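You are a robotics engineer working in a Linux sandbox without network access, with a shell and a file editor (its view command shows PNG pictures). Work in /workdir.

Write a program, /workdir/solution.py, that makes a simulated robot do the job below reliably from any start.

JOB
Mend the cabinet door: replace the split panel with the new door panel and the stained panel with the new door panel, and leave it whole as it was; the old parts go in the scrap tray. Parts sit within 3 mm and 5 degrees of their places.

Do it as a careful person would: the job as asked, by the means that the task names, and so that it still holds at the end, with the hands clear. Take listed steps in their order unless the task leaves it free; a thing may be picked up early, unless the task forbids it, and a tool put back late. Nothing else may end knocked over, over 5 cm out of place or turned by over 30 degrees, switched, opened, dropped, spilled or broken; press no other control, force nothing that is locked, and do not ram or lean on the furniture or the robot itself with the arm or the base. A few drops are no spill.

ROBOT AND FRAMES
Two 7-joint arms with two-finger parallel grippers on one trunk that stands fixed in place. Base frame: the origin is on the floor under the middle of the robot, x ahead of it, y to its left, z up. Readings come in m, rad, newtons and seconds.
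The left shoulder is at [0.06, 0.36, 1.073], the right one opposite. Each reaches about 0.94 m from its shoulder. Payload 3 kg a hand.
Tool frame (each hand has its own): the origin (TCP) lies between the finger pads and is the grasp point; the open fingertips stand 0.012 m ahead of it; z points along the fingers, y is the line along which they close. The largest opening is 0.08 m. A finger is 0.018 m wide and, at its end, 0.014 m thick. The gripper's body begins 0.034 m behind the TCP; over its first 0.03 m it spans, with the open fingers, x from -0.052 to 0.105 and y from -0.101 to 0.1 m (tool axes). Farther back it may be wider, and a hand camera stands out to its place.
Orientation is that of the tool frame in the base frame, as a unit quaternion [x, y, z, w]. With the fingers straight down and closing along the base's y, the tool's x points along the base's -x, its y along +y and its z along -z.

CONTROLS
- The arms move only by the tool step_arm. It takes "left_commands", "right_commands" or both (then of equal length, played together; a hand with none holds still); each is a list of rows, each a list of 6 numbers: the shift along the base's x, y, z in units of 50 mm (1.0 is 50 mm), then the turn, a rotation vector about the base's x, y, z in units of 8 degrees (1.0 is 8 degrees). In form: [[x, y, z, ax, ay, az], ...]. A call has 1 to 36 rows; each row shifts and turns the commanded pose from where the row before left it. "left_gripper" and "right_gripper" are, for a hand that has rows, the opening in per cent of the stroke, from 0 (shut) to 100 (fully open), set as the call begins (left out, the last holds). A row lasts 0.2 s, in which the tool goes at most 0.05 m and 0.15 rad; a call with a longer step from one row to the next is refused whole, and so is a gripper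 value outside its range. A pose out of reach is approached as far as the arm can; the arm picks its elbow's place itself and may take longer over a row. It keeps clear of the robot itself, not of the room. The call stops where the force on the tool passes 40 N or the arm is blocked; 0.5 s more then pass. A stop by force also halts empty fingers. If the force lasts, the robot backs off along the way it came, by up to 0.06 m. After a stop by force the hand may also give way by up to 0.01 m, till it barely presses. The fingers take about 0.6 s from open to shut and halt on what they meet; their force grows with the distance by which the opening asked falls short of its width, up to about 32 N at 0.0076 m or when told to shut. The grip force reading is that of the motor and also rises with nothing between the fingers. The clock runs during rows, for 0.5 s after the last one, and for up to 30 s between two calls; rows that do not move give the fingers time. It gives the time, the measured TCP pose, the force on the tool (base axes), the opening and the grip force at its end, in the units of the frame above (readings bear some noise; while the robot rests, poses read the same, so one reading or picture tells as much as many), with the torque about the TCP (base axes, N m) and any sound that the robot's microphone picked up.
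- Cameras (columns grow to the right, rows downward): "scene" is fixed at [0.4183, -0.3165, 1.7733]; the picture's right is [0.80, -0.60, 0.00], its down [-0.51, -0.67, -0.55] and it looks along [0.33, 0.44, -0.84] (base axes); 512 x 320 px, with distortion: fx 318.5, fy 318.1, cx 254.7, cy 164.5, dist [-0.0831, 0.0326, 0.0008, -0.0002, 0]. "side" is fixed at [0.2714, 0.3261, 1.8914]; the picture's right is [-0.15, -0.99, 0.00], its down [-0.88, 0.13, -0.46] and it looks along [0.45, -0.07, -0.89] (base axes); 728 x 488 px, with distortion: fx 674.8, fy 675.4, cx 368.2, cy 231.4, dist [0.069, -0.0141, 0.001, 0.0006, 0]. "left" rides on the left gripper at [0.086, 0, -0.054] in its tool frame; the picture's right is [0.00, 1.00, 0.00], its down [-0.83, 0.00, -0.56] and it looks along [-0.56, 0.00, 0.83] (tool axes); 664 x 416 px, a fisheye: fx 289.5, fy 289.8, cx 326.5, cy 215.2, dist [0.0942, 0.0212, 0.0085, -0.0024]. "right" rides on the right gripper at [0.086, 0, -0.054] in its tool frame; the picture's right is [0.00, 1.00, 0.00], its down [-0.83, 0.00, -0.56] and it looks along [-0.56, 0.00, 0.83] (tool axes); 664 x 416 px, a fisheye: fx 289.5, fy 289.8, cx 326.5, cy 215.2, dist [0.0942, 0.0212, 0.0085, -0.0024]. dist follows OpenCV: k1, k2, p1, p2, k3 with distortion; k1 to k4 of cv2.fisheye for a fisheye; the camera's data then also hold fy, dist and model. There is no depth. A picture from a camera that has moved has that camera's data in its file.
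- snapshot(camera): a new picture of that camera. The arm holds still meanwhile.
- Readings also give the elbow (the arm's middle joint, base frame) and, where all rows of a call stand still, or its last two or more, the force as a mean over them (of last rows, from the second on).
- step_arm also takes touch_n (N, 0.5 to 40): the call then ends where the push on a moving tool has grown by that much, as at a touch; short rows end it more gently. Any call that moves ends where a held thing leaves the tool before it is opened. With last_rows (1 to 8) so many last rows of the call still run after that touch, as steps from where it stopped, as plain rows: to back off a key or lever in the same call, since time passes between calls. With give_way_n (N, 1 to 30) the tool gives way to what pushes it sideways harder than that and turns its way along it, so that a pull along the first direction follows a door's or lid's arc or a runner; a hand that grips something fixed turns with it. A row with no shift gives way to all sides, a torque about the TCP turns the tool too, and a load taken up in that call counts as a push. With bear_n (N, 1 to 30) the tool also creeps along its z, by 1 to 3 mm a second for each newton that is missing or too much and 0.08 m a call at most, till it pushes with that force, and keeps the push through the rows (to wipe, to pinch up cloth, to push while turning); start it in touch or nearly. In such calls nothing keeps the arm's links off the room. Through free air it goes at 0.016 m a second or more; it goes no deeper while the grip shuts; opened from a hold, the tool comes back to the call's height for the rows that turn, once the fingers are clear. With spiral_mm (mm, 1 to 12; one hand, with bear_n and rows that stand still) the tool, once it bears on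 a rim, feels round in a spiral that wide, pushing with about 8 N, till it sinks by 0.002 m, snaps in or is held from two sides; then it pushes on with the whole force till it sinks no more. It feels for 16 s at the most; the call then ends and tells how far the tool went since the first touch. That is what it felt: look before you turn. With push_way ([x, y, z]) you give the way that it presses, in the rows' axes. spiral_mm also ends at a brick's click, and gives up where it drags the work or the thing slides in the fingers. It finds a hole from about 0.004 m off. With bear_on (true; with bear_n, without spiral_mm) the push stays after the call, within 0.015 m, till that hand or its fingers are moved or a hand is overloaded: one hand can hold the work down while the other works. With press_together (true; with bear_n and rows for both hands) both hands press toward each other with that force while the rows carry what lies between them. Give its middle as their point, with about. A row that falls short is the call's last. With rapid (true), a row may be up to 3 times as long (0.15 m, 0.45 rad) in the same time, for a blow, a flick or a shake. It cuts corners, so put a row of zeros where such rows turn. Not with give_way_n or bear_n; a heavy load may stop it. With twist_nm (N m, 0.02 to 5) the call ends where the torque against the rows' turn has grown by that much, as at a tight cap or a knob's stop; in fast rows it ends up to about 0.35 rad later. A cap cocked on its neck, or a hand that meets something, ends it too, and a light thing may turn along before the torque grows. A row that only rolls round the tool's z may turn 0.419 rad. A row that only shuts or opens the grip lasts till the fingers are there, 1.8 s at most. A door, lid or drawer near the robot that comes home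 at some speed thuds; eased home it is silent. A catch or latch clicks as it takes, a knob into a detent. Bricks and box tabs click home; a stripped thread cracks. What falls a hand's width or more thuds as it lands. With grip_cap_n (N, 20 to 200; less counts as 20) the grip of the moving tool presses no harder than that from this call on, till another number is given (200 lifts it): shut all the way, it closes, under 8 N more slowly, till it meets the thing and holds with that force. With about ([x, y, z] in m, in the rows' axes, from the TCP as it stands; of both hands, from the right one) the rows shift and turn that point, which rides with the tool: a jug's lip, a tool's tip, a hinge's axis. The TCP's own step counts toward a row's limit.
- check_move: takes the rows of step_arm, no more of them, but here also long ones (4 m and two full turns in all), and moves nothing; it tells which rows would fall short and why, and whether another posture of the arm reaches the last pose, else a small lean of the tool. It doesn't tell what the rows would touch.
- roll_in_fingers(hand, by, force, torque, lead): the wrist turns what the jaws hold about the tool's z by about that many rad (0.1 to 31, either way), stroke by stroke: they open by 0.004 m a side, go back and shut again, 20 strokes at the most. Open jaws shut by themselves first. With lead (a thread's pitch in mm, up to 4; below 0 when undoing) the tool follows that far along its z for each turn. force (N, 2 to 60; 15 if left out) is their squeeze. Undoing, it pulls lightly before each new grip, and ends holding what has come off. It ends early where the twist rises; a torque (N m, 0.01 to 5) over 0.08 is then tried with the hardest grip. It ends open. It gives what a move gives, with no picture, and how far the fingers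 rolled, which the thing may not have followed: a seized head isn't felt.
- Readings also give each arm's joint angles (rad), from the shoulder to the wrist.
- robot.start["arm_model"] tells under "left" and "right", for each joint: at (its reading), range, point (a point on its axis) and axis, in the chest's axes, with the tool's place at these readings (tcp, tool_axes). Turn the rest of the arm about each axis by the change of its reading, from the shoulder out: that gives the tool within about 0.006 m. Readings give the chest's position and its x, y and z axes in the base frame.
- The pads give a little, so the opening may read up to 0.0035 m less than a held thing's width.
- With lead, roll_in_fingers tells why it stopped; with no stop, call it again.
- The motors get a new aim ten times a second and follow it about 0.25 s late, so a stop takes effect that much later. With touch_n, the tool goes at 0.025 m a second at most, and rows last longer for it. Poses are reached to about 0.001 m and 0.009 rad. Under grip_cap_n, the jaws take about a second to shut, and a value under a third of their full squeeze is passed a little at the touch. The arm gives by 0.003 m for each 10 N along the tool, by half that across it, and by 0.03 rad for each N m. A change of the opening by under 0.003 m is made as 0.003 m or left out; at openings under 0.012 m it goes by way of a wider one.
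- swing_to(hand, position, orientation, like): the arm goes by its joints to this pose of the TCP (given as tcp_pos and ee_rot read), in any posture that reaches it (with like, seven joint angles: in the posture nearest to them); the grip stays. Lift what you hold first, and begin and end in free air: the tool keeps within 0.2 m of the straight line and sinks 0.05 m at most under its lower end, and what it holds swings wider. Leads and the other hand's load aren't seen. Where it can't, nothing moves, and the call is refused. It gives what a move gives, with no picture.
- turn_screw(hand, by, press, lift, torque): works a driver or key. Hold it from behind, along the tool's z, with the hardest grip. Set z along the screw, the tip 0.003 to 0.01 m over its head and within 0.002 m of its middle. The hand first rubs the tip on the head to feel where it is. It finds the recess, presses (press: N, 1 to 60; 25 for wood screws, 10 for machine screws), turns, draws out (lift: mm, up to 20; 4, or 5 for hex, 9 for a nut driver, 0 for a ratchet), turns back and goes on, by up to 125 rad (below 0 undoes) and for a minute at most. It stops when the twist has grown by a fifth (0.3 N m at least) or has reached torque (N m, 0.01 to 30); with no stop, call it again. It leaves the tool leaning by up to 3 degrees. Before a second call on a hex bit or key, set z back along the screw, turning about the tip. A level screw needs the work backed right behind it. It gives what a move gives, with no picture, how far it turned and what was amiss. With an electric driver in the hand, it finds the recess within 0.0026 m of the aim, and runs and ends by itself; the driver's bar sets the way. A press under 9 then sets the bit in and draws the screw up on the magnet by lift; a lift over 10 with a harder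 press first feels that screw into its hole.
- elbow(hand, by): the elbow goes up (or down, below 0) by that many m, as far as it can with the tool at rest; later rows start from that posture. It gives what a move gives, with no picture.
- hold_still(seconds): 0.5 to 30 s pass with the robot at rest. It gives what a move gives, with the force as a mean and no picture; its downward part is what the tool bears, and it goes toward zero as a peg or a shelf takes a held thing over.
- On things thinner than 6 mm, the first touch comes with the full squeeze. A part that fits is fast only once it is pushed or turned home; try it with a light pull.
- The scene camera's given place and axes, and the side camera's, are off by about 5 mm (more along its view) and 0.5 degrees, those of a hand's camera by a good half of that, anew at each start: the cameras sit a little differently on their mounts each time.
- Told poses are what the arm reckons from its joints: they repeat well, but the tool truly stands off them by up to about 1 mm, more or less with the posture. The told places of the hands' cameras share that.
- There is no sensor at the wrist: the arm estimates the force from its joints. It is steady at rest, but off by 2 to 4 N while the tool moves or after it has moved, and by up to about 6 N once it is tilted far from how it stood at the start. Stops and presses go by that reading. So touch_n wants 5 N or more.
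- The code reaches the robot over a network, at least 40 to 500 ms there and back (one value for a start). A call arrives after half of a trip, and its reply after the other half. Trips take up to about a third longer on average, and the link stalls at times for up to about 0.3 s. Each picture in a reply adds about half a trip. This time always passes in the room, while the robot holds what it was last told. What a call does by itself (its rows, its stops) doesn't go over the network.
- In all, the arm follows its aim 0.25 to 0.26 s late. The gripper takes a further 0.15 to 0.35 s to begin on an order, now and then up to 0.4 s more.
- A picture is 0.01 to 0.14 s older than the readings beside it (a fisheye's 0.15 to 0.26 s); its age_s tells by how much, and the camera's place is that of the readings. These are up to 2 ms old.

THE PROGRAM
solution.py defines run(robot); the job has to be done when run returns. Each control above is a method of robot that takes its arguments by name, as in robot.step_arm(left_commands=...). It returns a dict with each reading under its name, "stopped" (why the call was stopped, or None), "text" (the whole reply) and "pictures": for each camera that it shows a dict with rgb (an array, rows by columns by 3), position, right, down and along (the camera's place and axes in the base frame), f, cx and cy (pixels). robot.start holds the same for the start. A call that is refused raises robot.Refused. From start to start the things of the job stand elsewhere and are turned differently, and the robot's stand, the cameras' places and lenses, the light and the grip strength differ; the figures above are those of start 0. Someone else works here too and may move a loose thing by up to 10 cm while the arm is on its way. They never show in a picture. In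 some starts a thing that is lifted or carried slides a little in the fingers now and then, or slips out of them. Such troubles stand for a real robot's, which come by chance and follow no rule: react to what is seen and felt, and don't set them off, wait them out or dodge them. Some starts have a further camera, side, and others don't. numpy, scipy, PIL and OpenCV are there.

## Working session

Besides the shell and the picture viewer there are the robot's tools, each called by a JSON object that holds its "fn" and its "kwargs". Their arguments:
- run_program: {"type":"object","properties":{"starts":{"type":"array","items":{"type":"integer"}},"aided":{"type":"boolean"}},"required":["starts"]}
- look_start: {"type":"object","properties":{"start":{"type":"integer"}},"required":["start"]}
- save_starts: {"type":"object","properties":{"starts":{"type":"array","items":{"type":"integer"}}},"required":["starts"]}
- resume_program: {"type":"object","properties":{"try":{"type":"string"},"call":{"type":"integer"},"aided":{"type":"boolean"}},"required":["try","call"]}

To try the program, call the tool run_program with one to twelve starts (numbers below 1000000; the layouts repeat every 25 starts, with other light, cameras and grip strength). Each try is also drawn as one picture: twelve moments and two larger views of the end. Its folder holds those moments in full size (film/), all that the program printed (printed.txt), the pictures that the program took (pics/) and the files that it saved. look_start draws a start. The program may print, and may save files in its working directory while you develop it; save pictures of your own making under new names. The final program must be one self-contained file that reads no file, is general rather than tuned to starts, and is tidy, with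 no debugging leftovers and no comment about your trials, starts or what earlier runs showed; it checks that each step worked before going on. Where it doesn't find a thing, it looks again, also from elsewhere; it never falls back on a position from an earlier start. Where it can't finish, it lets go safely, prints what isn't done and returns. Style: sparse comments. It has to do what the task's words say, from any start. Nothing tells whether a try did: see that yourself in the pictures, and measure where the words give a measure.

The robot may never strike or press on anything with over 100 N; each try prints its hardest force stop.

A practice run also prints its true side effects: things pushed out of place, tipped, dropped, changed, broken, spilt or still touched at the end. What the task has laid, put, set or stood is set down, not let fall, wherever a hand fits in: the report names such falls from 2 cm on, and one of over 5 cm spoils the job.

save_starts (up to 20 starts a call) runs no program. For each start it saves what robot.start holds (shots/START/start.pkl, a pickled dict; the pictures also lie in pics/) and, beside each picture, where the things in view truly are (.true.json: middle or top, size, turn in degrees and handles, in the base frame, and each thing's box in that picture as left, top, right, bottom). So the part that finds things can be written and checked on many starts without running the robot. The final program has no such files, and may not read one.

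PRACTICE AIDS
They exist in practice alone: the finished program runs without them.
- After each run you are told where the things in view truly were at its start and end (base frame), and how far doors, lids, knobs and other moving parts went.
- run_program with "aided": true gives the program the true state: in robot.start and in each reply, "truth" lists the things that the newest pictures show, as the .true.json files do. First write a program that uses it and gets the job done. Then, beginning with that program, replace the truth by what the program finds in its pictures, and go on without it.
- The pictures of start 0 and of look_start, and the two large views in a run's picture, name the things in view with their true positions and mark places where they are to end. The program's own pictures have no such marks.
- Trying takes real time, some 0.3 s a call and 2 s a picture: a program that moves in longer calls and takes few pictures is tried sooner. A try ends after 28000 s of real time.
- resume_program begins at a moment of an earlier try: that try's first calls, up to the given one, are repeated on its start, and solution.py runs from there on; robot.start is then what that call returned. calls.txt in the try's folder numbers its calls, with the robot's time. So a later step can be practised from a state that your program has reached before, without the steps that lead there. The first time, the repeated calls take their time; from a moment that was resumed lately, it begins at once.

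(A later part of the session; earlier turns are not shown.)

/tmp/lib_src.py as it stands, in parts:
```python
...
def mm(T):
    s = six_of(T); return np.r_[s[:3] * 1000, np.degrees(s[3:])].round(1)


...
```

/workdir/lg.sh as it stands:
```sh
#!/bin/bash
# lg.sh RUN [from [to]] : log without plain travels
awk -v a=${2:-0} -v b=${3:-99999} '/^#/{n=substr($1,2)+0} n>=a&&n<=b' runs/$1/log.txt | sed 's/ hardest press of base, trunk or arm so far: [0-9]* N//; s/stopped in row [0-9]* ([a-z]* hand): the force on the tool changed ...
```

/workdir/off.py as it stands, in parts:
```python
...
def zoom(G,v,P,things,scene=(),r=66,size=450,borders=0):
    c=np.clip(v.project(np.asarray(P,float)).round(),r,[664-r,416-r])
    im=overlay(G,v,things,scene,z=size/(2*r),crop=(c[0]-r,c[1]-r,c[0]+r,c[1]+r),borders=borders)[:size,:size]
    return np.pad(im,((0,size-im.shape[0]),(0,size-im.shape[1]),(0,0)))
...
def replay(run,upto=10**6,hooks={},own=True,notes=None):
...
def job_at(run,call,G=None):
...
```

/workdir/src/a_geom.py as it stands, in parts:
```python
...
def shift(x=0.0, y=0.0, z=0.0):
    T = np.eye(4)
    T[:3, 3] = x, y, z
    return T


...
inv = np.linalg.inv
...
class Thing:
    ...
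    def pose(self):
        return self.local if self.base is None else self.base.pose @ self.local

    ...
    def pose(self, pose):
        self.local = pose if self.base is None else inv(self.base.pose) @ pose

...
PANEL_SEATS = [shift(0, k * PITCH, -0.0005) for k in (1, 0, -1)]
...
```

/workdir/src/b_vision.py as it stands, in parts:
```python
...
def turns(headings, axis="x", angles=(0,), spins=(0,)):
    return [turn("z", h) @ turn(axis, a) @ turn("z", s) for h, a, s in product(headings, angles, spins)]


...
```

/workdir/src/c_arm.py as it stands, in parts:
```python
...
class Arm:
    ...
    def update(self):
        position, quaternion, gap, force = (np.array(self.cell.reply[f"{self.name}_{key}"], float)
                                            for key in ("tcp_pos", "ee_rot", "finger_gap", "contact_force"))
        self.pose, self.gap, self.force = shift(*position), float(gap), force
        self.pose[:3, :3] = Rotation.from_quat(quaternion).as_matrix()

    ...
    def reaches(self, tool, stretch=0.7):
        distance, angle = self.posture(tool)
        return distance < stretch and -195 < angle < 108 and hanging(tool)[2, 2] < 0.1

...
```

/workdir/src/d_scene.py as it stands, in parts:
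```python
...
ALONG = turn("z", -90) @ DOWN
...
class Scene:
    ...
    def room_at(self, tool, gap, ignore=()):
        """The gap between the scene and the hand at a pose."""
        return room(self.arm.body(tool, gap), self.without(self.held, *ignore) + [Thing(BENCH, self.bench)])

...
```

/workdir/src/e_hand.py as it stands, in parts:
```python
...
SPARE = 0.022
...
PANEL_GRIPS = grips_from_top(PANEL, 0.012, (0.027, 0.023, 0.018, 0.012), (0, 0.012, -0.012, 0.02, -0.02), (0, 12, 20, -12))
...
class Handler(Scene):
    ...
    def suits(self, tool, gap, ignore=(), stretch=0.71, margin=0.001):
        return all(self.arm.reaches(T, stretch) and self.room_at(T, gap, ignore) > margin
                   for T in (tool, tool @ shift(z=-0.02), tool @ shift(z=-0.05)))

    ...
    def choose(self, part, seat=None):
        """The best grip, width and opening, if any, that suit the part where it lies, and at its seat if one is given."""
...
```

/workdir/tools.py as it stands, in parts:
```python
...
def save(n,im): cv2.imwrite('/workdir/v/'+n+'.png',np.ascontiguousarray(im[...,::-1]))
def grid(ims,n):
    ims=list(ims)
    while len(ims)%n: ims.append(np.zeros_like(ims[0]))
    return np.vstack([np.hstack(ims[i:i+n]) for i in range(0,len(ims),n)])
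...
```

```bash
cd /workdir && for r in runs/070_* runs/068_*; do echo "$(basename $r) $(grep '^marks' $r/log.txt | head -1 | sed 's/.*mounts//' | sed 's/  */ /g') $(awk '/^grip/{p=($0~/0.012 0/)} /^gauge/&&p{gsub(/[][]/," "); printf "| %s %s %s %s ", $3,$4,$5,$6}' $r/log.txt | cut -c1-100)"; done; cat off.py | head -60; cat pv.py | head -30
```

```text
070_start117  [-0.9 -2.2 -1.6 -0.1 0.1 -0.4] [-1.3 2.4 2.7 -0.6 0.3 0.2] | -0.1 -0.6 1.9 0.8 | 0. -1. 3.2 0. | -0.1 -0.7 2.8 0.2 | -0. -0.7 2.4 0.2 
070_start118  [ 0.5 2.3 1.2 -0.1 0.3 0.2] [-2.9 3.1 1. -0.3 0.5 0.1] | -0.2 -1.2 1.3 0.1 | -0.2 -1.5 2.6 0.5 | 0.2 -0.3 1.1 0.5 | 0.2 0. 0.8 -0.1 
070_start119  [-2.5 -2.2 -2.1 0.1 -0.1 0.1] [-1.1 -2.9 0.7 -1.4 0.4 0.2] | -0.2 -1.1 0.2 0.2 | -0.2 -0.6 1.3 0.4 | 0.3 -0.8 -0.3 -0.1 | 0.3 0.9 0.4 -0.1 
070_start120  [ 2.1 -1.5 -1. 0. 0. -0.3] [-2.5 -2.2 -1.1 -0.8 0.2 0.2] | -0.4 -2. 2.1 0.1 | -0.4 -2.1 3.1 0.5 | 0.4 -1.2 2.1 0.2 | 0.4 -2.5 2.3 0.2 
070_start121  [ 0.7 -0.8 0.7 -0. 0.3 0.2] [ 0.3 -2.4 3.6 -0.9 0.3 -0. ] | 0.3 0.3 0.7 0. | 0.4 0.3 0.2 0.1 | -0.3 0.2 1.6 -0.4 | -0.4 0.7 1.7 -0. 
070_start122  [-1.6 -1.8 0.3 0.1 -0. -0.2] [ 1.1 -1.1 1.4 -0.7 0.3 0.1] | -0.1 -0.5 1.2 -0.2 | -0.1 -2.5 1.8 0.4 | 0.2 -0.8 1.8 0.2 | 0.3 -22.7 -7.3 0.8 
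070_start123  [ 1.6 -0.9 -2. -0. 0.3 0.2] [-2.2 -2. 5.9 -1.2 0.8 0.1] | 0. -0.7 0.2 0.2 | -0. -1.1 1.5 0.7 | 0. -1.7 1.4 -0. | 0. -1.4 1.4 0.3 
070_start124  [-1. -3.7 -6.5 -0.3 -0.2 -0.2] [-4.6 -1.6 -0.2 -0.9 0.1 0. ] | 0.2 -0.6 -0.1 0.3 | 0.2 -1.4 0.2 -0. | -0.1 -0.7 0.9 0.5 | -0.2 0.1 2. -0.1 
070_start125  [ 0.5 1.4 -0.9 -0.3 0.1 0.2] [-0.6 -4.2 1.2 -0.4 0.5 -0.2] | -0.3 -3.3 1.8 0.8 | -0.3 -3.6 3.6 1. | -0.1 -3. 2.9 0.9 | -0.3 -3.8 3.6 0.7 | -0.2 -3.2 2.6 0.9 | 
070_start126  [-1. -3. 3.3 -0.1 0.2 0.1] [-1.8 -1.1 1.3 -0.9 -0. 0.1] | -0.1 -1.6 -9.3 0.2 | 0.1 -1.2 3.8 0.3 | 0.1 -1.8 1.7 0. | 0.1 -0. 2.1 0.3 
070_start127  [-0.9 -0.5 -1.8 -0.3 -0. -0.1] [-3.5 -3.7 0.2 -0.8 0.2 -0.1] | -0.3 -0.6 0.9 0.1 | -0.1 -0.5 2.3 0.4 | 0.3 -0.6 1.2 0. | 0.2 -0.7 1.3 0. 
070_start128  [ 2.5 -0.4 -5. -0.4 0.1 0.1] [ 1.8 0.1 4.7 -0.9 0.5 -0.1] | -0.1 -1.6 0.5 0.1 | -0.1 -0.4 1.6 -0.3 | 0.1 -1.2 2. 0.2 | 0. -0.8 2. -0.2 
068_start105  [ 0.5 -3. -3.5 0. 0.3 -0.1] [-0.7 0.7 4.7 -0.2 0.3 0. ] | 0.2 -0.7 1.3 0.1 | 0.3 -1.2 2.6 0.1 | -0.3 0. 0.8 -0.1 | -0.2 -0. 1.7 0. 
068_start106  [-1.3 0.7 -1.4 -0.2 -0.1 0. ] [ 0.6 -1.4 -1.5 -0.7 0.2 0. ] | -0.2 -0.2 0.8 0.2 | 0.3 -0.4 1.4 -0.4 | 0.3 -0.1 1.2 -0.4 | 0.2 -0.5 1. -0.1 
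068_start107  [-1.2 -0.3 -2.5 0.2 0.2 -0.1] [ 1.3 -2.9 2.3 -0.8 0.2 0.2] | -0.1 -0.9 0.8 0.3 | -0.1 -0.1 2.3 0.6 | 0.2 0.3 1.1 -0.1 | 0.2 -0.6 1.3 0. 
068_start108  [-1.1 -1.4 -0.6 -0.4 0.1 0.2] [ 1.2 0.1 -0.5 -0.3 -0.3 -0. ] | 0.1 1. 1.1 0.2 | 0.2 -0.2 1.2 0.2 | -0.1 1.3 1. -0. | -0. 1.2 2.2 0.5 
068_start109  [-2.3 -3.8 5.6 -0.2 -0.1 0.1] [ 1.1 3.4 1.6 0. 0.1 -0.5] | -0.1 -0.8 2.1 0.6 | -0.1 -0.7 2.3 0.6 | 0.2 0.8 1.6 -0.3 | 0.2 0. 1.8 -0.6 
068_start110  [-0.8 -3.7 -7.1 -0.3 0.1 -0.1] [-0.9 -0.1 1.6 -0.9 0.4 0.2] | -0.1 -1. 0.9 0.2 | -0.2 -1.3 1.2 0.1 | 0.2 -0.5 1.8 0. | 0.2 0.9 2.2 0.2 
068_start111  [ 1.5 -3.6 -0.1 -0.4 0. -0.3] [ 0.2 -1.8 -4. -0.1 0.2 -0. ] | -0.2 -0.4 -0.1 0.5 | -0.2 -1.1 0.3 0.2 | 0.2 -0.8 0.5 0.2 | 0.2 0.1 1. -0.2 
068_start112  [-1.3 -4.8 6.5 -0.2 -0.2 0.2] [-0.8 1.7 1.1 -0.9 0.2 0.4] | -0. 0.9 1.6 0.4 | -0.1 -0.2 2.2 -0.3 | 0. -0.6 0. 0.2 | 0.1 1. 0.7 -0.1 
068_start113  [ 1.9 4.3 -1.5 -0.1 -0. 0.1] [ 0.3 -1.9 -5. -0.9 0.7 0.1] | -0.2 -0.2 1.6 0.5 | -0.2 -0.4 2.3 0.8 | 0.2 -0.8 1.7 0.4 | 0.2 -1.5 3. 0. 
068_start114  [ 1. -2.2 1.5 0.1 0.1 -0.2] [-1.2 -0.1 2.3 -0.5 0.3 -0.1] | -0.3 -0.6 2.4 0.2 | -0.3 -1.5 2.6 0.4 | 0.3 0.3 1. 0.4 | 0.3 -0.1 2.5 0.2 
068_start115  [-1. -0.5 1.9 -0. 0. 0.3] [-4.1 -2.3 -0.2 -0.8 0.3 0.1] | -0.1 -1.6 1.5 1.2 | -0. -0.5 1.5 0.5 | 0.2 -0.8 2.4 0.2 | 0.1 -1.4 1.3 0.1 
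068_start116  [ 2.5 -1.2 -1.7 -0.2 -0.2 -0.1] [-2.2 -0.4 7.1 -0.2 -0.1 0.1] | -0.3 0.2 -0.2 0.8 | 0.2 0.1 0.8 -0.3 | 0.4 0.6 1.1 -0.4 | 0.4 1.9 1.5 -0.6 
"offline helpers: load the src parts, rebuild Views from logs, overlay"
import pickle, numpy as np, cv2, os
import tools
from tools import save, grid
def lib(*parts):
    g={}
    src=''.join(open('/workdir/src/'+p).read() for p in parts)
    open('/tmp/lib_src.py','w').write(src)
    exec(compile(src,'/tmp/lib_src.py','exec'),g); return g
def log(run):
    out=[]
    with open(f'/workdir/runs/{run}/log.pkl','rb') as f:
        while True:
            try: out.append(pickle.load(f))
            except EOFError: return out
class Fake:
    def __init__(s,start): s.start=start
def views(G,run,L=None,use_mounts=False):
    L=L or log(run); cell=G['Cell'](Fake(L[0])); V=[]
    for i,e in enumerate(L):
        if e['control']=='snapshot':
            cell.reply=e; arm=getattr(cell,e['args']['camera']); other=cell.right if arm is cell.left else cell.left; cell.left.update(); cell.right.update(); v=G["View"](e["pictures"][arm.name],arm.mount,arm.gap,G["hand_things"](other.pose,other.gap)); v.n=i+1; v.arm=arm.name; v.tcp=arm.pose; v.gap=arm.gap; v.where=e['where']; v.truth=e.get('truth')
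            if use_mounts: v.mount=G['Thing']([],e['mounts'][arm.name=='right'])
            V.append(v)
    return cell,V
def true_scene(G,s):
    T=tools.truth(s%25); sh,turn=G['shift'],G['turn']; Th=G['Thing']
    g=lambda n:[t for t in T if t['name']==n]
    D=sh(0.71,g('door rail')[0]['centre'][1],0.842)
    return D,T
def overlay(G,v,things,scene=(),z=2,crop=None,flip=True,gam=0.8,borders=0):
    im=np.ascontiguousarray((255*np.clip(v.picture['rgb']/255.,0,1)**gam).astype(np.uint8))
    x0,y0,x1,y1=crop or (0,0,im.shape[1],im.shape[0])
    x0,y0=max(int(x0),0),max(int(y0),0); x1,y1=int(x1),int(y1)
    im=np.pad(im,((0,600),(0,600),(0,0)))[y0:y1,x0:x1]
    im=cv2.resize(im,None,fx=z,fy=z,interpolation=cv2.INTER_CUBIC)
    cols=[(255,255,0),(0,255,255),(255,0,255),(0,0,255),(255,128,0),(0,255,0)]
    for k,t in enumerate(things):
        p,n=v.outline(t,list(scene))
        if not len(p): continue
        at=v.project(G['carry'](t.pose,p))
        for q in at: cv2.circle(im,tuple(int(round(c*16)) for c in ((q-[x0,y0]+.5)*z-.5)),16,cols[k%6],-1,cv2.LINE_AA,4)
        if borders:
            o,f=v.borders(at,n,t.solids[0].colour,borders)
            for q in (at+o[:,None]*n)[f]: cv2.circle(im,tuple(int(round(c*16)) for c in ((q-[x0,y0]+.5)*z-.5)),12,(255,0,0),-1,cv2.LINE_AA,4)
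    return np.ascontiguousarray(im[::-1,::-1]) if flip else im
def truth_things(G,s):
    T=tools.truth(s%25); sh,turn,Th=G['shift'],G['turn'],G['Thing']
    g=lambda n:[t for t in T if t['name']==n]
    D=sh(0.71,g('door rail')[0]['centre'][1],0.842)
    new=[t for t in g('door panel') if t['centre'][2]<0.82]
    c=np.mean([t['centre'] for t in new],0)
    S=sh(c[0],c[1],0.74)@turn('z',new[0]['yaw']+90)
    t=g('scrap tray inside')[0]; Y=sh(t['top'][0],t['top'][1],0.74)@turn('z',t['yaw']+90)
    W=dict(frame=Th(G['FRAME'],D),jig=Th(G['JIG'],D),rail=Th(G['RAIL'],D@G['RAIL_SEAT']),stand=Th(G['STAND'],S),tray=Th(G['TRAY'],Y))
    for i,p in enumerate(G['PANEL_SEATS']): W['p%d'%i]=Th(G['PANEL'],D@p)
    for i,p in enumerate(G['PEG_SEATS']): W['g%d'%i]=Th(G['PEG'],D@p)
    for i,p in enumerate(G['STAND_SEATS']): W['n%d'%i]=Th(G['PANEL'],S@p)
    return W
def zoom(G,v,P,things,scene=(),r=66,size=450,borders=0):
"pv.py RUN x0 y0 x1 y1 zoom cols [first last]: crops of all snapshots of the last run (rotated 180)"
import sys,os; from off import *
run=sys.argv[1]; run=sorted(os.listdir('runs'))[-1] if run=='-' else run
x0,y0,x1,y1=map(int,sys.argv[2:6]); z=float(sys.argv[6]); n=int(sys.argv[7])
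ims=[]
for e in log(run):
    if e['control']=='snapshot':
        im=list(e['pictures'].values())[0]['rgb'][y0:y1,x0:x1][::-1,::-1]
        ims.append(cv2.resize((255*(im/255.)**.7).astype(np.uint8),None,fx=z,fy=z,interpolation=cv2.INTER_CUBIC))
if len(sys.argv)>8: ims=ims[int(sys.argv[8]):int(sys.argv[9])]
save('a',grid(ims,n)); print(len(ims))
```

```bash
cd /workdir && sed -n 1,200p src/b_vision.py
```

```text
# ---------------------------------------------------------------- pictures

BENCH_RGB = np.array([105.0, 127.0, 102.0])
WOODS = ["pale", "jig", "tan", "tray"]
# Backdrops that a colour cannot be told from; "" is the floor.
ALIKE = {"red": ["red", "brown"], "brown": ["red", "brown"], "bench": WOODS + ["red", "brown", ""], "pale": WOODS + [""]}
METRIC = np.repeat([0.001, np.pi / 180], 3)


def above(value, limit, width):
    return np.clip(0.5 + (value - limit) / (2 * width), 0, 1)


def likeness(rgb, colour):
    """How much balanced pixels look like a material, from 0 to 1."""
    r, g, b = np.moveaxis(np.log(rgb + 4), -1, 0)
    rg, gb, light = r - g, g - b, rgb[..., 1] / BENCH_RGB[1]
    if colour == "bench":
        return above(-rg, 0.06, 0.04) * above(gb, 0.07, 0.04)
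    if colour == "red":
        return above(rg, 0.37, 0.06) * above(gb + 0.4 * np.minimum(light, 1), 0.53, 0.06)
    if colour == "brown":
        shade = np.maximum(0.5 - light, 0)
        return (above(rg + 0.3 * shade, 0.13, 0.06) * above(0.3 * shade - gb, -0.40, 0.06)
                * above(rg - gb + 0.9 * shade, -0.09, 0.05) * above(-light, -0.85, 0.1))
    if colour == "pale":
        return above(rg, -0.03, 0.04) * above(-rg - gb, -0.5, 0.06) * above(gb, 0.08, 0.05) * above(light, 0.5, 0.1)
    if colour == "tan":
        return above(rg + gb, 0.5, 0.06) * above(-rg, -0.39, 0.05) * above(gb - rg, 0.05, 0.05)
    if colour == "wood":
        return above(rg, -0.03, 0.04) * above(-rg, -0.39, 0.05) * above(gb, 0.08, 0.05) * above(light, 0.45, 0.1)
    if colour == "tray":
        return above(rg, -0.07, 0.04) * above(-rg, -0.24, 0.05) * above(light, 0.6, 0.15)
    return above(-light, -0.62, 0.15) * above(-np.hypot(rg, gb), -0.2, 0.06)


def balance(rgb, gain=None):
    """The gain that gives the bench its usual colour. Without a first guess, the greenest patches count as bench."""
    if gain is None:
        smooth = cv2.GaussianBlur(rgb, (0, 0), 3)
        green = np.log(smooth + 4) @ [-1, 2, -1] - 9 * (smooth[..., 1] < 0.8 * np.median(smooth[..., 1]))
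        gain = BENCH_RGB / np.median(smooth[green > np.percentile(green, 94)], axis=0)
    bench = rgb[likeness(rgb * gain, "bench") > 0.9]
    return BENCH_RGB / np.median(bench, axis=0) if len(bench) > 3000 else gain


class View:
    """A hand camera's picture, with both hands as they stood."""

    def __init__(self, picture, mount, gap, others, gain=None):
        self.picture, self.mount, self.others = picture, mount, others
        self.told = shift(*picture["position"])
        self.told[:3, :3] = Rotation.from_matrix(
            np.column_stack([picture[k] for k in ("right", "down", "along")])).as_matrix()
        self.tool = self.told @ inv(CAMERA)
        self.hands = hand_things(self.tool, gap)
        raw = cv2.GaussianBlur(np.asarray(picture["rgb"], np.float32), (0, 0), 0.7)
        self.size = np.array(raw.shape[1::-1])
        self.gain = balance(raw, gain)
        self.rgb = raw * self.gain.astype(np.float32)
        self.maps = {}

    @property
    def pose(self):
        return self.told @ self.mount.pose

    def _radius(self, angle):
        return angle * np.polyval(np.r_[self.picture["dist"][::-1], 1], angle ** 2)

    def pixels(self, local):
        c = self.picture
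        r = np.hypot(local[..., 0], local[..., 1]) + 1e-12
        scale = self._radius(np.minimum(np.arctan2(r, local[..., 2]), 1.5)) / r
        return np.stack([c["cx"] + c["f"] * scale * local[..., 0], c["cy"] + c["fy"] * scale * local[..., 1]], -1)

    def project(self, points):
        return self.pixels(carry(inv(self.pose), points))

    def rays(self, pixels):
        c = self.picture
        xy = (pixels - [c["cx"], c["cy"]]) / [c["f"], c["fy"]]
        table = np.linspace(0, 1.5, 600)
        angle = np.interp(np.linalg.norm(xy, axis=-1), self._radius(table), table)[..., None]
        return np.concatenate([unit(xy) * np.sin(angle), np.cos(angle)], -1) @ self.pose[:3, :3].T

    def covers(self, pixels, margin=0):
        c = self.picture
        return (((pixels > margin) & (pixels < self.size - 1 - margin)).all(-1)
                & (np.linalg.norm(pixels - [c["cx"], c["cy"]], axis=-1) < 1.15 * c["f"]))

    def sample(self, pixels):
        return cv2.remap(self.rgb, pixels.astype(np.float32), None, cv2.INTER_LINEAR, borderMode=cv2.BORDER_REPLICATE)

    def map(self, colour):
        if colour not in self.maps:
            self.maps[colour] = likeness(self.rgb, colour)
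        return self.maps[colour]

    def backdrop(self, things):
        """For every third pixel, the range and the colour of the known thing that it shows."""
        rows, columns = (np.arange(1, n + 2, 3) for n in self.size[::-1])
        found = cast(self.pose[:3, 3], self.rays(lattice(rows, columns)[:, ::-1]), self.hands + self.others + things)
        return [a.reshape(len(rows), -1) for a in found]

    def outline(self, thing, scene):
        """Points of a thing's visible outline, in its own axes, with their outward normals in the picture."""
        edges = np.concatenate([s.edges for s in thing.solids])
        eye = carry(inv(thing.pose), self.pose[:3, 3])
        facing = np.einsum("nkj,nj->nk", edges[:, 2:], eye - edges[:, 0]) > 0
        edges = edges[facing[:, 0] != facing[:, 1]]
        at, ahead, out = (self.project(carry(thing.pose, edges[:, 0] + d))
                          for d in (0, 1e-4 * edges[:, 1], 1e-4 * (edges[:, 2] + edges[:, 3])))
        normals = unit(ahead - at)[:, ::-1] * [1, -1]
        normals *= np.sign(np.sum(normals * (out - at), 1))[:, None]
        keep = self.covers(at, 4)
        points, at, normals = edges[keep, 0], at[keep], normals[keep]
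        things = [t for t in self.hands + self.others + scene if t is not thing] + [thing]
        rays = self.rays(np.r_[at - 1.5 * normals, at + 2 * normals, at + 0.3 * normals])
        ranges, colours = (a.reshape(3, -1) for a in cast(self.pose[:3, 3], rays, things))
        own, reach = thing.solids[0].colour, np.linalg.norm(points - eye, axis=1)
        keep = (colours[0] == own) & (colours[1:] != own).all(0) & (ranges[1:] > reach - 0.003).all(0)
        return points[keep], normals[keep]

    def borders(self, pixels, normals, colour, reach):
        """Where, along each normal, the colour ends; and whether such a place was found."""
        steps = np.arange(-reach - 2.5, reach + 2.6, 0.5)
        line = pixels[:, None] + steps[:, None] * normals[:, None]
        aside = 1.2 * normals[:, None, ::-1] * [1, -1]
        rgb = (self.sample(line - aside) + self.sample(line) + self.sample(line + aside)) / 3
        own = likeness(rgb, colour)
        slope = np.linalg.norm(rgb[:, 2:] - rgb[:, :-2], axis=-1)
        before, peak, after = slope[:, 3:-5], slope[:, 4:-4], slope[:, 5:-3]
        change = np.maximum(own[:, 2:-8], own[:, :-10]) - np.minimum(own[:, 8:-2], own[:, 10:])
        if colour == "pale":  # On other pale wood a panel shows by being lighter.
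            light = np.log(rgb.sum(-1) + 1)
            change = np.maximum(change, own[:, :-10] * np.clip(4 * (light[:, 2:-8] - light[:, 8:-2]), 0, 0.5))
        strong = np.minimum(4 + 0.1 * rgb[:, 5:-5].mean(-1), 15)
        merit = np.minimum(peak / strong, 1) * change * (peak >= before) * (peak > after) * (peak > 3)
        best = (merit * np.exp(-0.7 * (steps[5:-5] / reach) ** 2)).argmax(1)
        a, b, c, merit = (m[np.arange(len(best)), best] for m in (before, peak, after, merit))
        return steps[5:-5][best] + 0.25 * np.clip((a - c) / (a - 2 * b + c - 1e-9), -1, 1), merit > 0.15


def fit(pairs, free, scene, reaches=(8, 5, 3, 2, 2)):
    """Move the free things (and camera mounts) till the outlines match the pictures.

    pairs lists (view, thing); free gives each movable a spread (mm and degrees, own axes).
    Returns, for each pair, how many outline points matched and how many were in view.
    """
    movers = list(free)
    first = [m.pose for m in movers]
    spread = np.concatenate([free[m] * METRIC for m in movers])
    x = np.zeros(len(spread))

    def place(x):
        for mover, pose, six in zip(movers, first, (x * spread).reshape(-1, 6)):
            mover.pose = pose @ nudge(six)

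    for reach in reaches:
        marks, tally = [], []
        for view, thing in pairs:
            points, normals = view.outline(thing, scene)
            if len(points):
                at = view.project(carry(thing.pose, points))
                offsets, found = view.borders(at, normals, thing.solids[0].colour, reach)
                marks.append((view, thing, points[found], normals[found], (np.sum(at * normals, 1) + offsets)[found]))
            tally.append((np.sum(found & (abs(offsets) < 1.2)) if len(points) else 0, len(points)))
        if not marks:
            break

        def misses(x):
            place(x)
            return np.concatenate([np.sum(v.project(carry(t.pose, p)) * n, 1) - goal for v, t, p, n, goal in marks])

        miss = misses(x)
        slopes = np.column_stack([(misses(x + d) - miss) / 0.01 if s else 0 * miss
                                  for d, s in zip(0.01 * np.eye(len(x)), spread)])
        step = np.zeros(len(x))
        for scale in (reach, reach / 2, reach / 3, reach / 4):
            weighted = slopes.T / (1 + ((miss + slopes @ step) / scale) ** 2) ** 2 / 2
            step = -np.linalg.solve(weighted @ slopes + np.eye(len(x)), weighted @ miss + x)
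        x = x + step
        place(x)
    return np.array(tally)


def agreement(views, limits, pattern, poses):
    """How well the pictures bear a pattern out at each pose, from -1 to 1.

    A pattern lists (points, colour, sign): the points should, or should not, show that colour.
    limits give, for each view and colour, how far off a point may lie and still tell something.
    """
    scores = []
    normals = poses[:, :3, :3] @ np.linalg.svd(np.concatenate([points for points, _, _ in pattern]))[2][-1]
    for points, colour, sign in pattern:
        world = points @ poses[:, :3, :3].transpose(0, 2, 1) + poses[:, None, :3, 3]
        total, count = 0, 0.15 * len(points)
        for view, limit in zip(views, limits):
```

```bash
cd /workdir && sed -n 60,140p off.py; grep -n 'snapshot\|^#9[3-9]' runs/070_start125/log.txt | sed -n '/#9[0-9]/p' | cut -c1-150; cat src/dbg.py
```

```text
def zoom(G,v,P,things,scene=(),r=66,size=450,borders=0):
    c=np.clip(v.project(np.asarray(P,float)).round(),r,[664-r,416-r])
    im=overlay(G,v,things,scene,z=size/(2*r),crop=(c[0]-r,c[1]-r,c[0]+r,c[1]+r),borders=borders)[:size,:size]
    return np.pad(im,((0,size-im.shape[0]),(0,size-im.shape[1]),(0,0)))
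ALL=('a_geom.py','b_vision.py','c_arm.py','dbg.py','d_scene.py','e_hand.py','e2_fallen.py','f_job.py')
def job(s,G=None):
    G=G or lib(*ALL); G['note']=lambda *a: None
    J=G['Job'](Fake(tools.start(s%25))); W=truth_things(G,s)
    J.door=J.frame.pose=W['frame'].pose; J.tray.pose=W['tray'].pose; J.stand.pose=W['stand'].pose
    J.things+=[J.tray,J.stand]+J.spares
    return G,J
class Stop(Exception): pass
class Replay:
    "feeds the logged replies back, whatever is asked; stops at call `upto` or when the kind of call differs"
    class Refused(Exception): pass
    def __init__(s,run,upto=10**6):
        s.L=log(run); s.n=0; s.upto=upto; s.start=tools.start(int(run.split('start')[1])%25)
    def _next(s,c):
        if s.n>=min(len(s.L),s.upto): raise Stop(s.n)
        if s.L[s.n]['control']!=c:
            if c=='step_arm': return s.L[s.n-1]
            s.n+=1; return s._next(c)
        s.n+=1; return s.L[s.n-1]
    def step_arm(s,**a): return s._next('step_arm')
    def snapshot(s,**a): return s._next('snapshot')
    def swing_to(s,**a): return s._next('swing_to') if s.L[s.n]['control']=='swing_to' else s.L[s.n]
def replay(run,upto=10**6,hooks={},own=True,notes=None):
    "own: use the run's own solution.py. hooks: {method: f(G,J,R,orig,*args)}"
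    if own:
        G={}; src=open(f'/workdir/runs/{run}/solution.py').read(); exec(compile(src,f'/workdir/runs/{run}/solution.py','exec'),G)
    else: G=lib(*ALL)
    if '_call' in G: G['Cell'].call=G['_call']
    R=Replay(run,upto); G['note']=(lambda *a: print('#%d'%R.n,*a)) if notes else (lambda *a: None)
    J=G['Job'](R)
    for k,f in hooks.items():
        setattr(J,k,(lambda f,o: lambda *a,**kw: f(G,J,R,o,*a,**kw))(f,getattr(J,k)))
    try: J.mend()
    except (Stop,G['Trouble']) as e: print('replay ended',repr(e))
    return G,J,R
def state(run,call):
    "the program's belief right after the given call (just before the next one), as a literal"
    G,J,R=replay(run,upto=call)
    A=[J.frame,J.rail,*J.pegs,*J.panels,J.tray,J.stand,*J.spares]
    ix=lambda b: None if b is None else 'arm' if b is J.arm else [i for i,t in enumerate(A) if t is b][0]
    return dict(things=[(t.local.tolist(),ix(t.base)) for t in A],known=[t in J.things for t in A],gap=J.held_gap,door=J.door.tolist(),held=ix(J.held),
                mounts=[a.mount.pose.tolist() for a in (J.arm,J.eye)])
def job_at(run,call,G=None):
    "a Job of the present code with the belief that an earlier run had at a call"
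    S=state(run,call); G=G or lib(*ALL); G['note']=lambda *a: print(*a)
    L=log(run); J=G['Job'](Fake({**L[0],**[e for e in L[:call] if e['control']!='snapshot'][-1]}))
    A=[J.frame,J.rail,*J.pegs,*J.panels,J.tray,J.stand,*J.spares]
    get=lambda i: None if i is None else J.arm if i=='arm' else A[i]
    for t,(l,b) in zip(A,S['things']): t.local,t.base=np.array(l),get(b)
    J.door=np.array(S['door']); J.held=get(S['held']); J.things=[J.things[1]]+[t for t,k in zip(A,S['known']) if k]; J.held_gap=S['gap']
    for a,m in zip((J.arm,J.eye),S['mounts']): a.mount.pose=np.array(m)
    if 'blemish' in G:
        v=[v for v in views(G,run,L,True)[1] if any(w.startswith('find_damage') for w in v.where)][-1]
        J.blemishes={p:G['blemish'](v,G['Thing'](G['PANEL'],J.door@s)) for p,s in zip(J.panels,G['PANEL_SEATS'])}
    return G,J
def plan_map(G,J,ways=()):
    im=np.zeros((400,900,3),np.uint8); px=lambda q:(int((1.1-q[1])*550),int((1.15-q[0])*550))
    for q in np.r_[J.clutter,J.brink]: cv2.circle(im,px(q),2,(255,255,255) if q[2]>.76 else (80,80,255),-1)
    for th,col in [(t,(255,160,0)) for t in J.things]+[(t,(0,255,0)) for t in ways]:
        for so in th.solids: cv2.polylines(im,[cv2.convexHull(np.array([px(q) for q in G['carry'](th.pose,so.corners)]))],True,col,1)
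    return im
def replay_exp(run,upto=10**6,own=True,notes=True):
    "replay an exp.py run; returns (G, J)"
    src=open(f'/workdir/runs/{run}/solution.py').read(); G={}
    if own: exec(compile(src,f'/workdir/runs/{run}/solution.py','exec'),G)
    else: G=lib(*ALL); exec(src[src.index('\nSTATE = '):],G)
    G['Cell'].call=G['_call']; R=Replay(run,upto); R.start={**R.start,**R.L[0]}
    G['note']=(lambda *a: print('#%d'%R.n,*a)) if notes else (lambda *a: None)
    got=[]; body=G['body']; G['body']=lambda J:(got.append(J),body(J))
    try: G['run'](R)
    except (Stop,G['Trouble']) as e: print('replay ended',repr(e))
    return G,got[0]
def hunt_views(G,J,run,which=None):
    "the hunt's views of a run, for a Job J that holds the belief"
    L=log(run); out=[]; last=None
    for i,e in enumerate(L):
        if e['control']!='snapshot': last=e
100:#93 210s travel:649<go:833<bring:1190 l [0.7127, 0.3705, 1.0411] F [-0.9, 0.0, -0.9] g 0.012
101:#94 211s travel:649<go:833<bring:1190 l [0.7107, 0.371, 1.0417] F [-0.5, -0.6, -1.3] g 0.012
102:#95 215s travel:649<inspect:1052<line_up:1593 r [0.5305, 0.171, 1.1291] F [0.3, -0.8, -1.5] g 0.0801
103:#98 219s travel:649<inspect:1054<line_up:1593 r [0.3603, -0.2596, 1.1196] F [0.4, 0.7, -1.8] g 0.0801
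105:#99 223s travel:649<go:833<bring:1190 l [0.7038, 0.6069, 0.8855] F [-1.2, 1.3, -0.5] g 0.012


# ---- development only
import pickle as _pk, sys as _sys, os as _os
_LOG = []
def note(*a):
    with open('log.txt', 'a') as f: print(*a, file=f)

_call = Cell.call
def _dbg_call(self, control, **a):
    r = _call(self, control, **a)
    fr = _sys._getframe(1); names = []
    while fr and len(names) < 6:
        n = fr.f_code.co_name
        if n not in ('call', 'run', '<listcomp>'): names.append('%s:%d' % (n, fr.f_lineno) if len(names) else n)
        if n == 'run': break
        fr = fr.f_back
    e = dict(r); e['where'] = names; e['control'] = control; e['args'] = a
    e['mounts'] = (self.left.mount.pose.copy(), self.right.mount.pose.copy())
    with open('log.pkl', 'ab') as f: _pk.dump(e, f)
    _LOG.append(1)
    if control != 'snapshot':
        h = 'right' if 'right_commands' in a or a.get('hand') == 'right' else 'left'
        extra = [l[:110] for l in r['text'].split('\n') if not l.startswith(('left', 'right', 'chest', 'clock', 'stops so'))]
        note('#%d %.0fs' % (len(_LOG), r['clock']), '<'.join(names[1:4]), h[0], r[h + '_tcp_pos'], 'F', r[h + '_contact_force'], 'g', r[h + '_finger_gap'], *extra)
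    return r
Cell.call = _dbg_call
np.set_printoptions(suppress=True, linewidth=200)
def mm(T):
    s = six_of(T); return np.r_[s[:3] * 1000, np.degrees(s[3:])].round(1)
```

```bash
cd /workdir && cat > /tmp/g1.py <<'E'
import sys; sys.path.insert(0,'/workdir')
from off import *
run,upto=sys.argv[1],int(sys.argv[2])
got=[]
def gauge(G,J,R,o,views):
    p=J.held; before=p.pose.copy(); r=o(views)
    got.append((R.n,[G['View'].__new__(G['View']) or v for v in views] and views,before,p.pose.copy(),[v.mount.pose.copy() for v in views],[G['Thing'](t.solids,t.pose.copy()) for t in J.things if t is not p], J.frame.pose.copy()))
    return r
G,J,R=replay(run,upto,hooks={'gauge':gauge})
n,views,b,a,mounts,scene,fp=[g for g in got if len(g[1])==2][-1]
Th=G['Thing']; ims=[]
for v,m in zip(views,mounts):
    v.mount=Th([],m); print(G['mm'](m))
    ims.append(zoom(G,v,a[:3,3]+[0,0,-.01],[Th(G['PANEL'],a),Th(G['PANEL'],b),Th(G['FRAME'],fp)],[],r=110,size=660))
save('a',grid(ims,2))
E
python3 /tmp/g1.py 070_start125 99
```

```text
replay ended Stop(99)
[ 0.5  1.4 -0.9 -0.3  0.1  0.2]
[-0.3 -3.8  0.8  0.1  0.5 -0.1]
```

View /workdir/v/a.png

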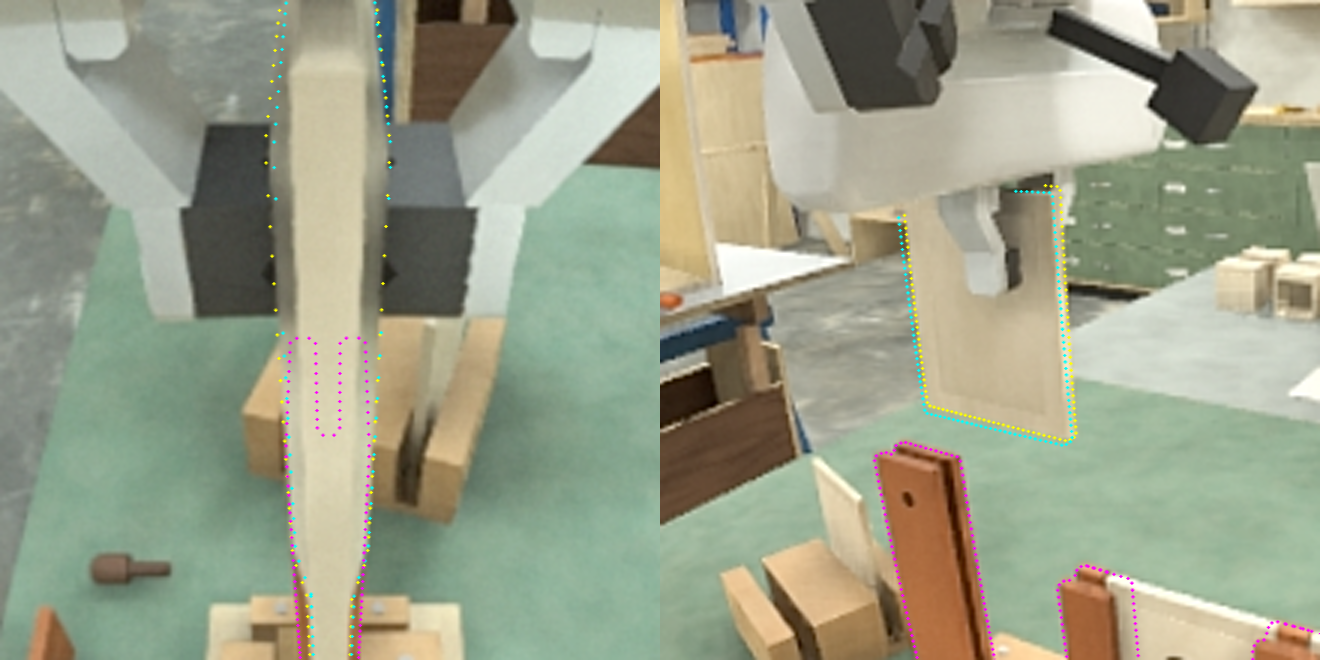

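```bash
cd /workdir && cat > /tmp/g2.py <<'E'
import sys; sys.path.insert(0,'/workdir')
from off import *
G,J=job_at('070_start125',88); globals().update({k:v for k,v in G.items() if k[0]!='_' and k not in('log',)})
part=J.spares[0]; seat=PANEL_SEATS[0]
J.choose(part,seat)
for k,(grip,w) in enumerate(PANEL_GRIPS):
    out=[]
    for T in turns((0,180)):
        tool=J.door@seat@T@grip
        out.append((round(1000*min(J.room_at(tool@shift(z=-z),w+SPARE,[part]) for z in (0,.02,.05)),1), all(J.arm.reaches(tool@shift(z=-z),.71) for z in (0,.02,.05))))
    ok=J.suits(part.pose@grip,w+SPARE,[part],.69,.002)
    if max(o[0] for o in out)>3: print(k,mm(grip@inv(ALONG)),ok,out)
E
python3 /tmp/g2.py | sed 's/  */ /g; s/np.float64//g; s/np.True_/T/g; s/np.False_/F/g' | head -40
```

```text
replay ended Stop(88)
4 [ 0. 20. 27.5 0. 0. 0. ] True [((-9.3), True), ((4.7), True)]
9 [ -0. -20. 27.5 0. 0. 180. ] True [((4.7), True), ((-9.3), True)]
18 [ 0. 20. 31.5 0. 0. 0. ] True [((-9.3), True), ((4.7), True)]
31 [ -0. -20. 31.5 0. 0. 180. ] True [((4.7), True), ((-9.3), True)]
45 [ 0. 0. 36.5 12. 0. 0. ] True [((5.7), True), ((-11.9), True)]
51 [ 0. 20. 36.5 0. 0. 0. ] True [((-9.3), True), ((4.7), True)]
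57 [ 0. 0. 36.5 0. 18.8 179. ] True [((-11.9), True), ((5.7), True)]
59 [ 0. 0. 36.5 20. 0. 0. ] True [((4.6), True), ((-12.4), True)]
60 [ 0. 12. 36.5 12. 0. 0. ] True [((5.5), True), ((-12.4), True)]
61 [ 0. -12. 36.5 12. 0. 0. ] True [((5.8), True), ((-12.9), True)]
62 [ 0. 12. 36.5 -12. 0. -0. ] True [((-12.9), True), ((3.3), True)]
64 [ -0. -20. 36.5 0. 0. 180. ] True [((4.7), True), ((-9.3), True)]
68 [ 0. 0. 36.5 0. 31.3 177.3] True [((-12.4), True), ((4.6), True)]
70 [ 0. -20. 36.5 12. 0. 0. ] True [((5.6), True), ((-20.7), True)]
71 [ 0. 20. 36.5 -12. 0. -0. ] True [((-20.7), True), ((3.6), True)]
73 [ -0. -12. 36.5 0. 18.8 179. ] True [((-12.4), True), ((5.5), True)]
74 [ 0. 12. 36.5 0. 18.8 179. ] True [((-12.9), True), ((5.8), True)]
75 [ -0. -12. 36.5 -0. -18.8 179. ] True [((3.3), True), ((-12.9), True)]
77 [ 0. 12. 36.5 20. 0. 0. ] True [((5.7), True), ((-11.9), True)]
78 [ 0. -12. 36.5 20. 0. 0. ] True [((4.7), True), ((-21.0), True)]
83 [ 0. 20. 36.5 0. 18.8 179. ] True [((-20.7), True), ((5.6), True)]
84 [ -0. -20. 36.5 -0. -18.8 179. ] True [((3.6), True), ((-20.7), True)]
86 [ 0. 0. 42.5 12. 0. 0. ] True [((10.7), True), ((-12.7), True)]
87 [ 0. 0. 42.5 -12. 0. -0. ] True [((0.1), True), ((5.4), True)]
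88 [ 0. 20. 36.5 20. 0. 0. ] True [((3.2), True), ((-12.5), True)]
89 [ 0. -20. 36.5 20. 0. 0. ] True [((4.0), True), ((-23.2), True)]
90 [ -0. -12. 36.5 0. 31.3 177.3] True [((-11.9), True), ((5.7), True)]
91 [ 0. 12. 36.5 0. 31.3 177.3] True [((-21.0), True), ((4.7), True)]
92 [ 0. 20. 42.5 0. 0. 0. ] True [((-9.3), True), ((4.7), True)]
96 [ 0. 0. 42.5 0. 18.8 179. ] True [((-12.7), True), ((10.7), True)]
97 [ 0. 0. 42.5 -0. -18.8 179. ] True [((5.4), True), ((0.1), True)]
98 [ -0. -20. 36.5 0. 31.3 177.3] True [((-12.5), True), ((3.2), True)]
99 [ 0. 20. 36.5 0. 31.3 177.3] True [((-23.2), True), ((4.0), True)]
100 [ 0. 0. 42.5 20. 0. 0. ] True [((9.2), True), ((-12.0), True)]
101 [ 0. 12. 42.5 12. 0. 0. ] True [((5.9), True), ((-12.3), True)]
102 [ 0. -12. 42.5 12. 0. 0. ] True [((10.8), True), ((-12.6), True)]
103 [ 0. 12. 42.5 -12. 0. -0. ] True [((-11.7), True), ((7.0), True)]
105 [ -0. -20. 42.5 0. 0. 180. ] True [((4.7), True), ((-9.3), True)]
107 [ 0. 0. 42.5 0. 31.3 177.3] True [((-12.0), True), ((9.2), True)]
```

```bash
cd /workdir && ./lg.sh 070_start117 112 126 | cut -c1-130;  ./lg.sh 070_start117 221 250 | cut -c1-130; ./lg.sh 070_start117 350 368 | cut -c1-130
```

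```text
#112 268s shove<pick<pick l [0.7088, 0.2907, 1.0003] F [0.2, -0.3, -2.2] g 0.012
gauge 0.84 [-0.1 -0.7 2.8 0.2 0. 0.1]
#117 278s travel<go<go l [0.6737, 0.2907, 0.9381] F [0.5, 1.2, 0.4] g 0.0 heard thud stopped in row 5 (left hand) the held thing l
#118 279s back_off<go<go l [0.6738, 0.2905, 0.9681] F [0.1, 0.8, -2.3] g 0.0
MISS scrap a part slipped out of the fingers
locate tray not in it
locate pale 3 0.88 [ 642.9 274.4 770. 104.3 2.1 -145.8]
MISS waits a fallen panel has to wait till the rail is off the bench
locate pale 3 0.79 [ 638.9 271.8 753.8 139.2 1. -111.3]
locate drag left 6 6 [ -0. 0. -10.5 -0. -0. -180. ] [ 638.9 271.8 738.6 -0. -0. -178.3] [ 588.9 271.8 738.6 -0. -0. -178.3]
#226 569s travel<drag<retrieve l [0.6394, 0.2712, 0.7854] F [-0.2, -0.2, 0.5] g 0.04
#227 571s drag<retrieve<pick l [0.6397, 0.2714, 0.7749] F [0.2, -0.1, 1.7] g 0.04 TOUCH
#228 574s drag<retrieve<pick l [0.59, 0.2716, 0.7666] F [2.1, 1.3, 7.6] g 0.04
#229 576s travel<drag<retrieve l [0.5886, 0.2719, 0.8124] F [0.2, 0.7, -2.2] g 0.04
#230 577s travel<drag<retrieve l [0.5903, 0.2712, 0.8166] F [-0.2, 1.5, -1.0] g 0.04
match pale 0.48 1.1 1.8
locate pale 3 0.85 [ 605.7 271.9 748.9 -133.6 0.1 120.1]
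match pale 0.82 1.2 0.1
locate scoop left [606.7 265.9 753.6 0.4 179.9 5.2]
#242 615s travel<scoop<retrieve l [0.6063, 0.266, 0.7735] F [0.0, 0.8, -0.3] g 0.08
#243 618s scoop<retrieve<pick l [0.6079, 0.2653, 0.762] F [-5.4, 1.1, 20.3] g 0.08
#244 620s scoop<retrieve<pick l [0.6081, 0.2659, 0.7622] F [-4.0, 1.6, 17.6] g 0.0746
#245 625s scoop<retrieve<pick l [0.6073, 0.288, 0.7895] F [-7.3, -5.2, 23.9] g 0.0746
#246 628s scoop<retrieve<pick l [0.6074, 0.2933, 0.7975] F [-3.8, -1.5, 11.3] g 0.0642 stopped in row 9 (left hand) the held thing
#247 630s scoop<retrieve<pick l [0.6074, 0.2931, 0.7982] F [0.1, 0.2, 1.8] g 0.08
#248 632s travel<scoop<retrieve l [0.6063, 0.2932, 0.8434] F [0.1, 0.3, -0.3] g 0.08
#249 633s travel<scoop<retrieve l [0.6082, 0.293, 0.8479] F [0.7, 0.5, -0.1] g 0.08
MISS scrap a lying panel did not come up
match pale 0.17 4.1 0.1
locate pale 3 0.88 [595. 262.9 744.9 -2.2 90.6 3.8]
match pale 0.87 0.9 0.2
locate scoop left [595.4 269. 753.6 -6.3 179.7 -5.2]
#354 968s travel<scoop<retrieve l [0.5957, 0.2695, 0.7742] F [-0.1, 1.1, 0.4] g 0.08
#355 971s scoop<retrieve<pick l [0.5962, 0.2688, 0.7561] F [0.7, 0.7, 4.5] g 0.08
#356 972s scoop<retrieve<pick l [0.5973, 0.2695, 0.7612] F [1.2, 1.7, 2.1] g 0.0674 stopped in row 1 (left hand) the force on the 
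#357 974s scoop<retrieve<pick l [0.5974, 0.2695, 0.7598] F [0.5, 0.7, 0.0] g 0.08
#358 976s travel<scoop<retrieve l [0.5969, 0.2695, 0.8095] F [0.5, 0.5, -0.8] g 0.08
#359 977s travel<scoop<retrieve l [0.5984, 0.2694, 0.8115] F [-0.2, 0.3, -1.5] g 0.08
MISS scrap a lying panel did not come up
match pale 0.86 2.0 0.1
locate scoop left [ 596.9 255.2 753.6 6.4 -179.7 -5.2]
#362 987s travel<scoop<retrieve l [0.5966, 0.2552, 0.7735] F [-0.1, 0.4, 0.1] g 0.08
#363 990s scoop<retrieve<pick l [0.5968, 0.2558, 0.756] F [-2.8, 0.6, 8.0] g 0.08
#364 992s scoop<retrieve<pick l [0.5989, 0.2543, 0.7624] F [-0.8, -0.8, -0.2] g 0.0565 stopped in row 1 (left hand) the force on t
#365 994s scoop<retrieve<pick l [0.5986, 0.2544, 0.7606] F [-0.8, 0.3, -1.3] g 0.08
#366 995s travel<scoop<retrieve l [0.5987, 0.2544, 0.8107] F [0.1, 0.2, -1.4] g 0.08
#367 996s travel<scoop<retrieve l [0.5986, 0.2546, 0.812] F [-0.3, 0.3, -1.6] g 0.08
MISS scrap a lying panel did not come up
MISS waits a lying panel did not come up
#368 1000s travel<stand_down<mend l [0.5986, 0.2548, 1.0805] F [0.0, 1.3, -0.7] g 0.08
```

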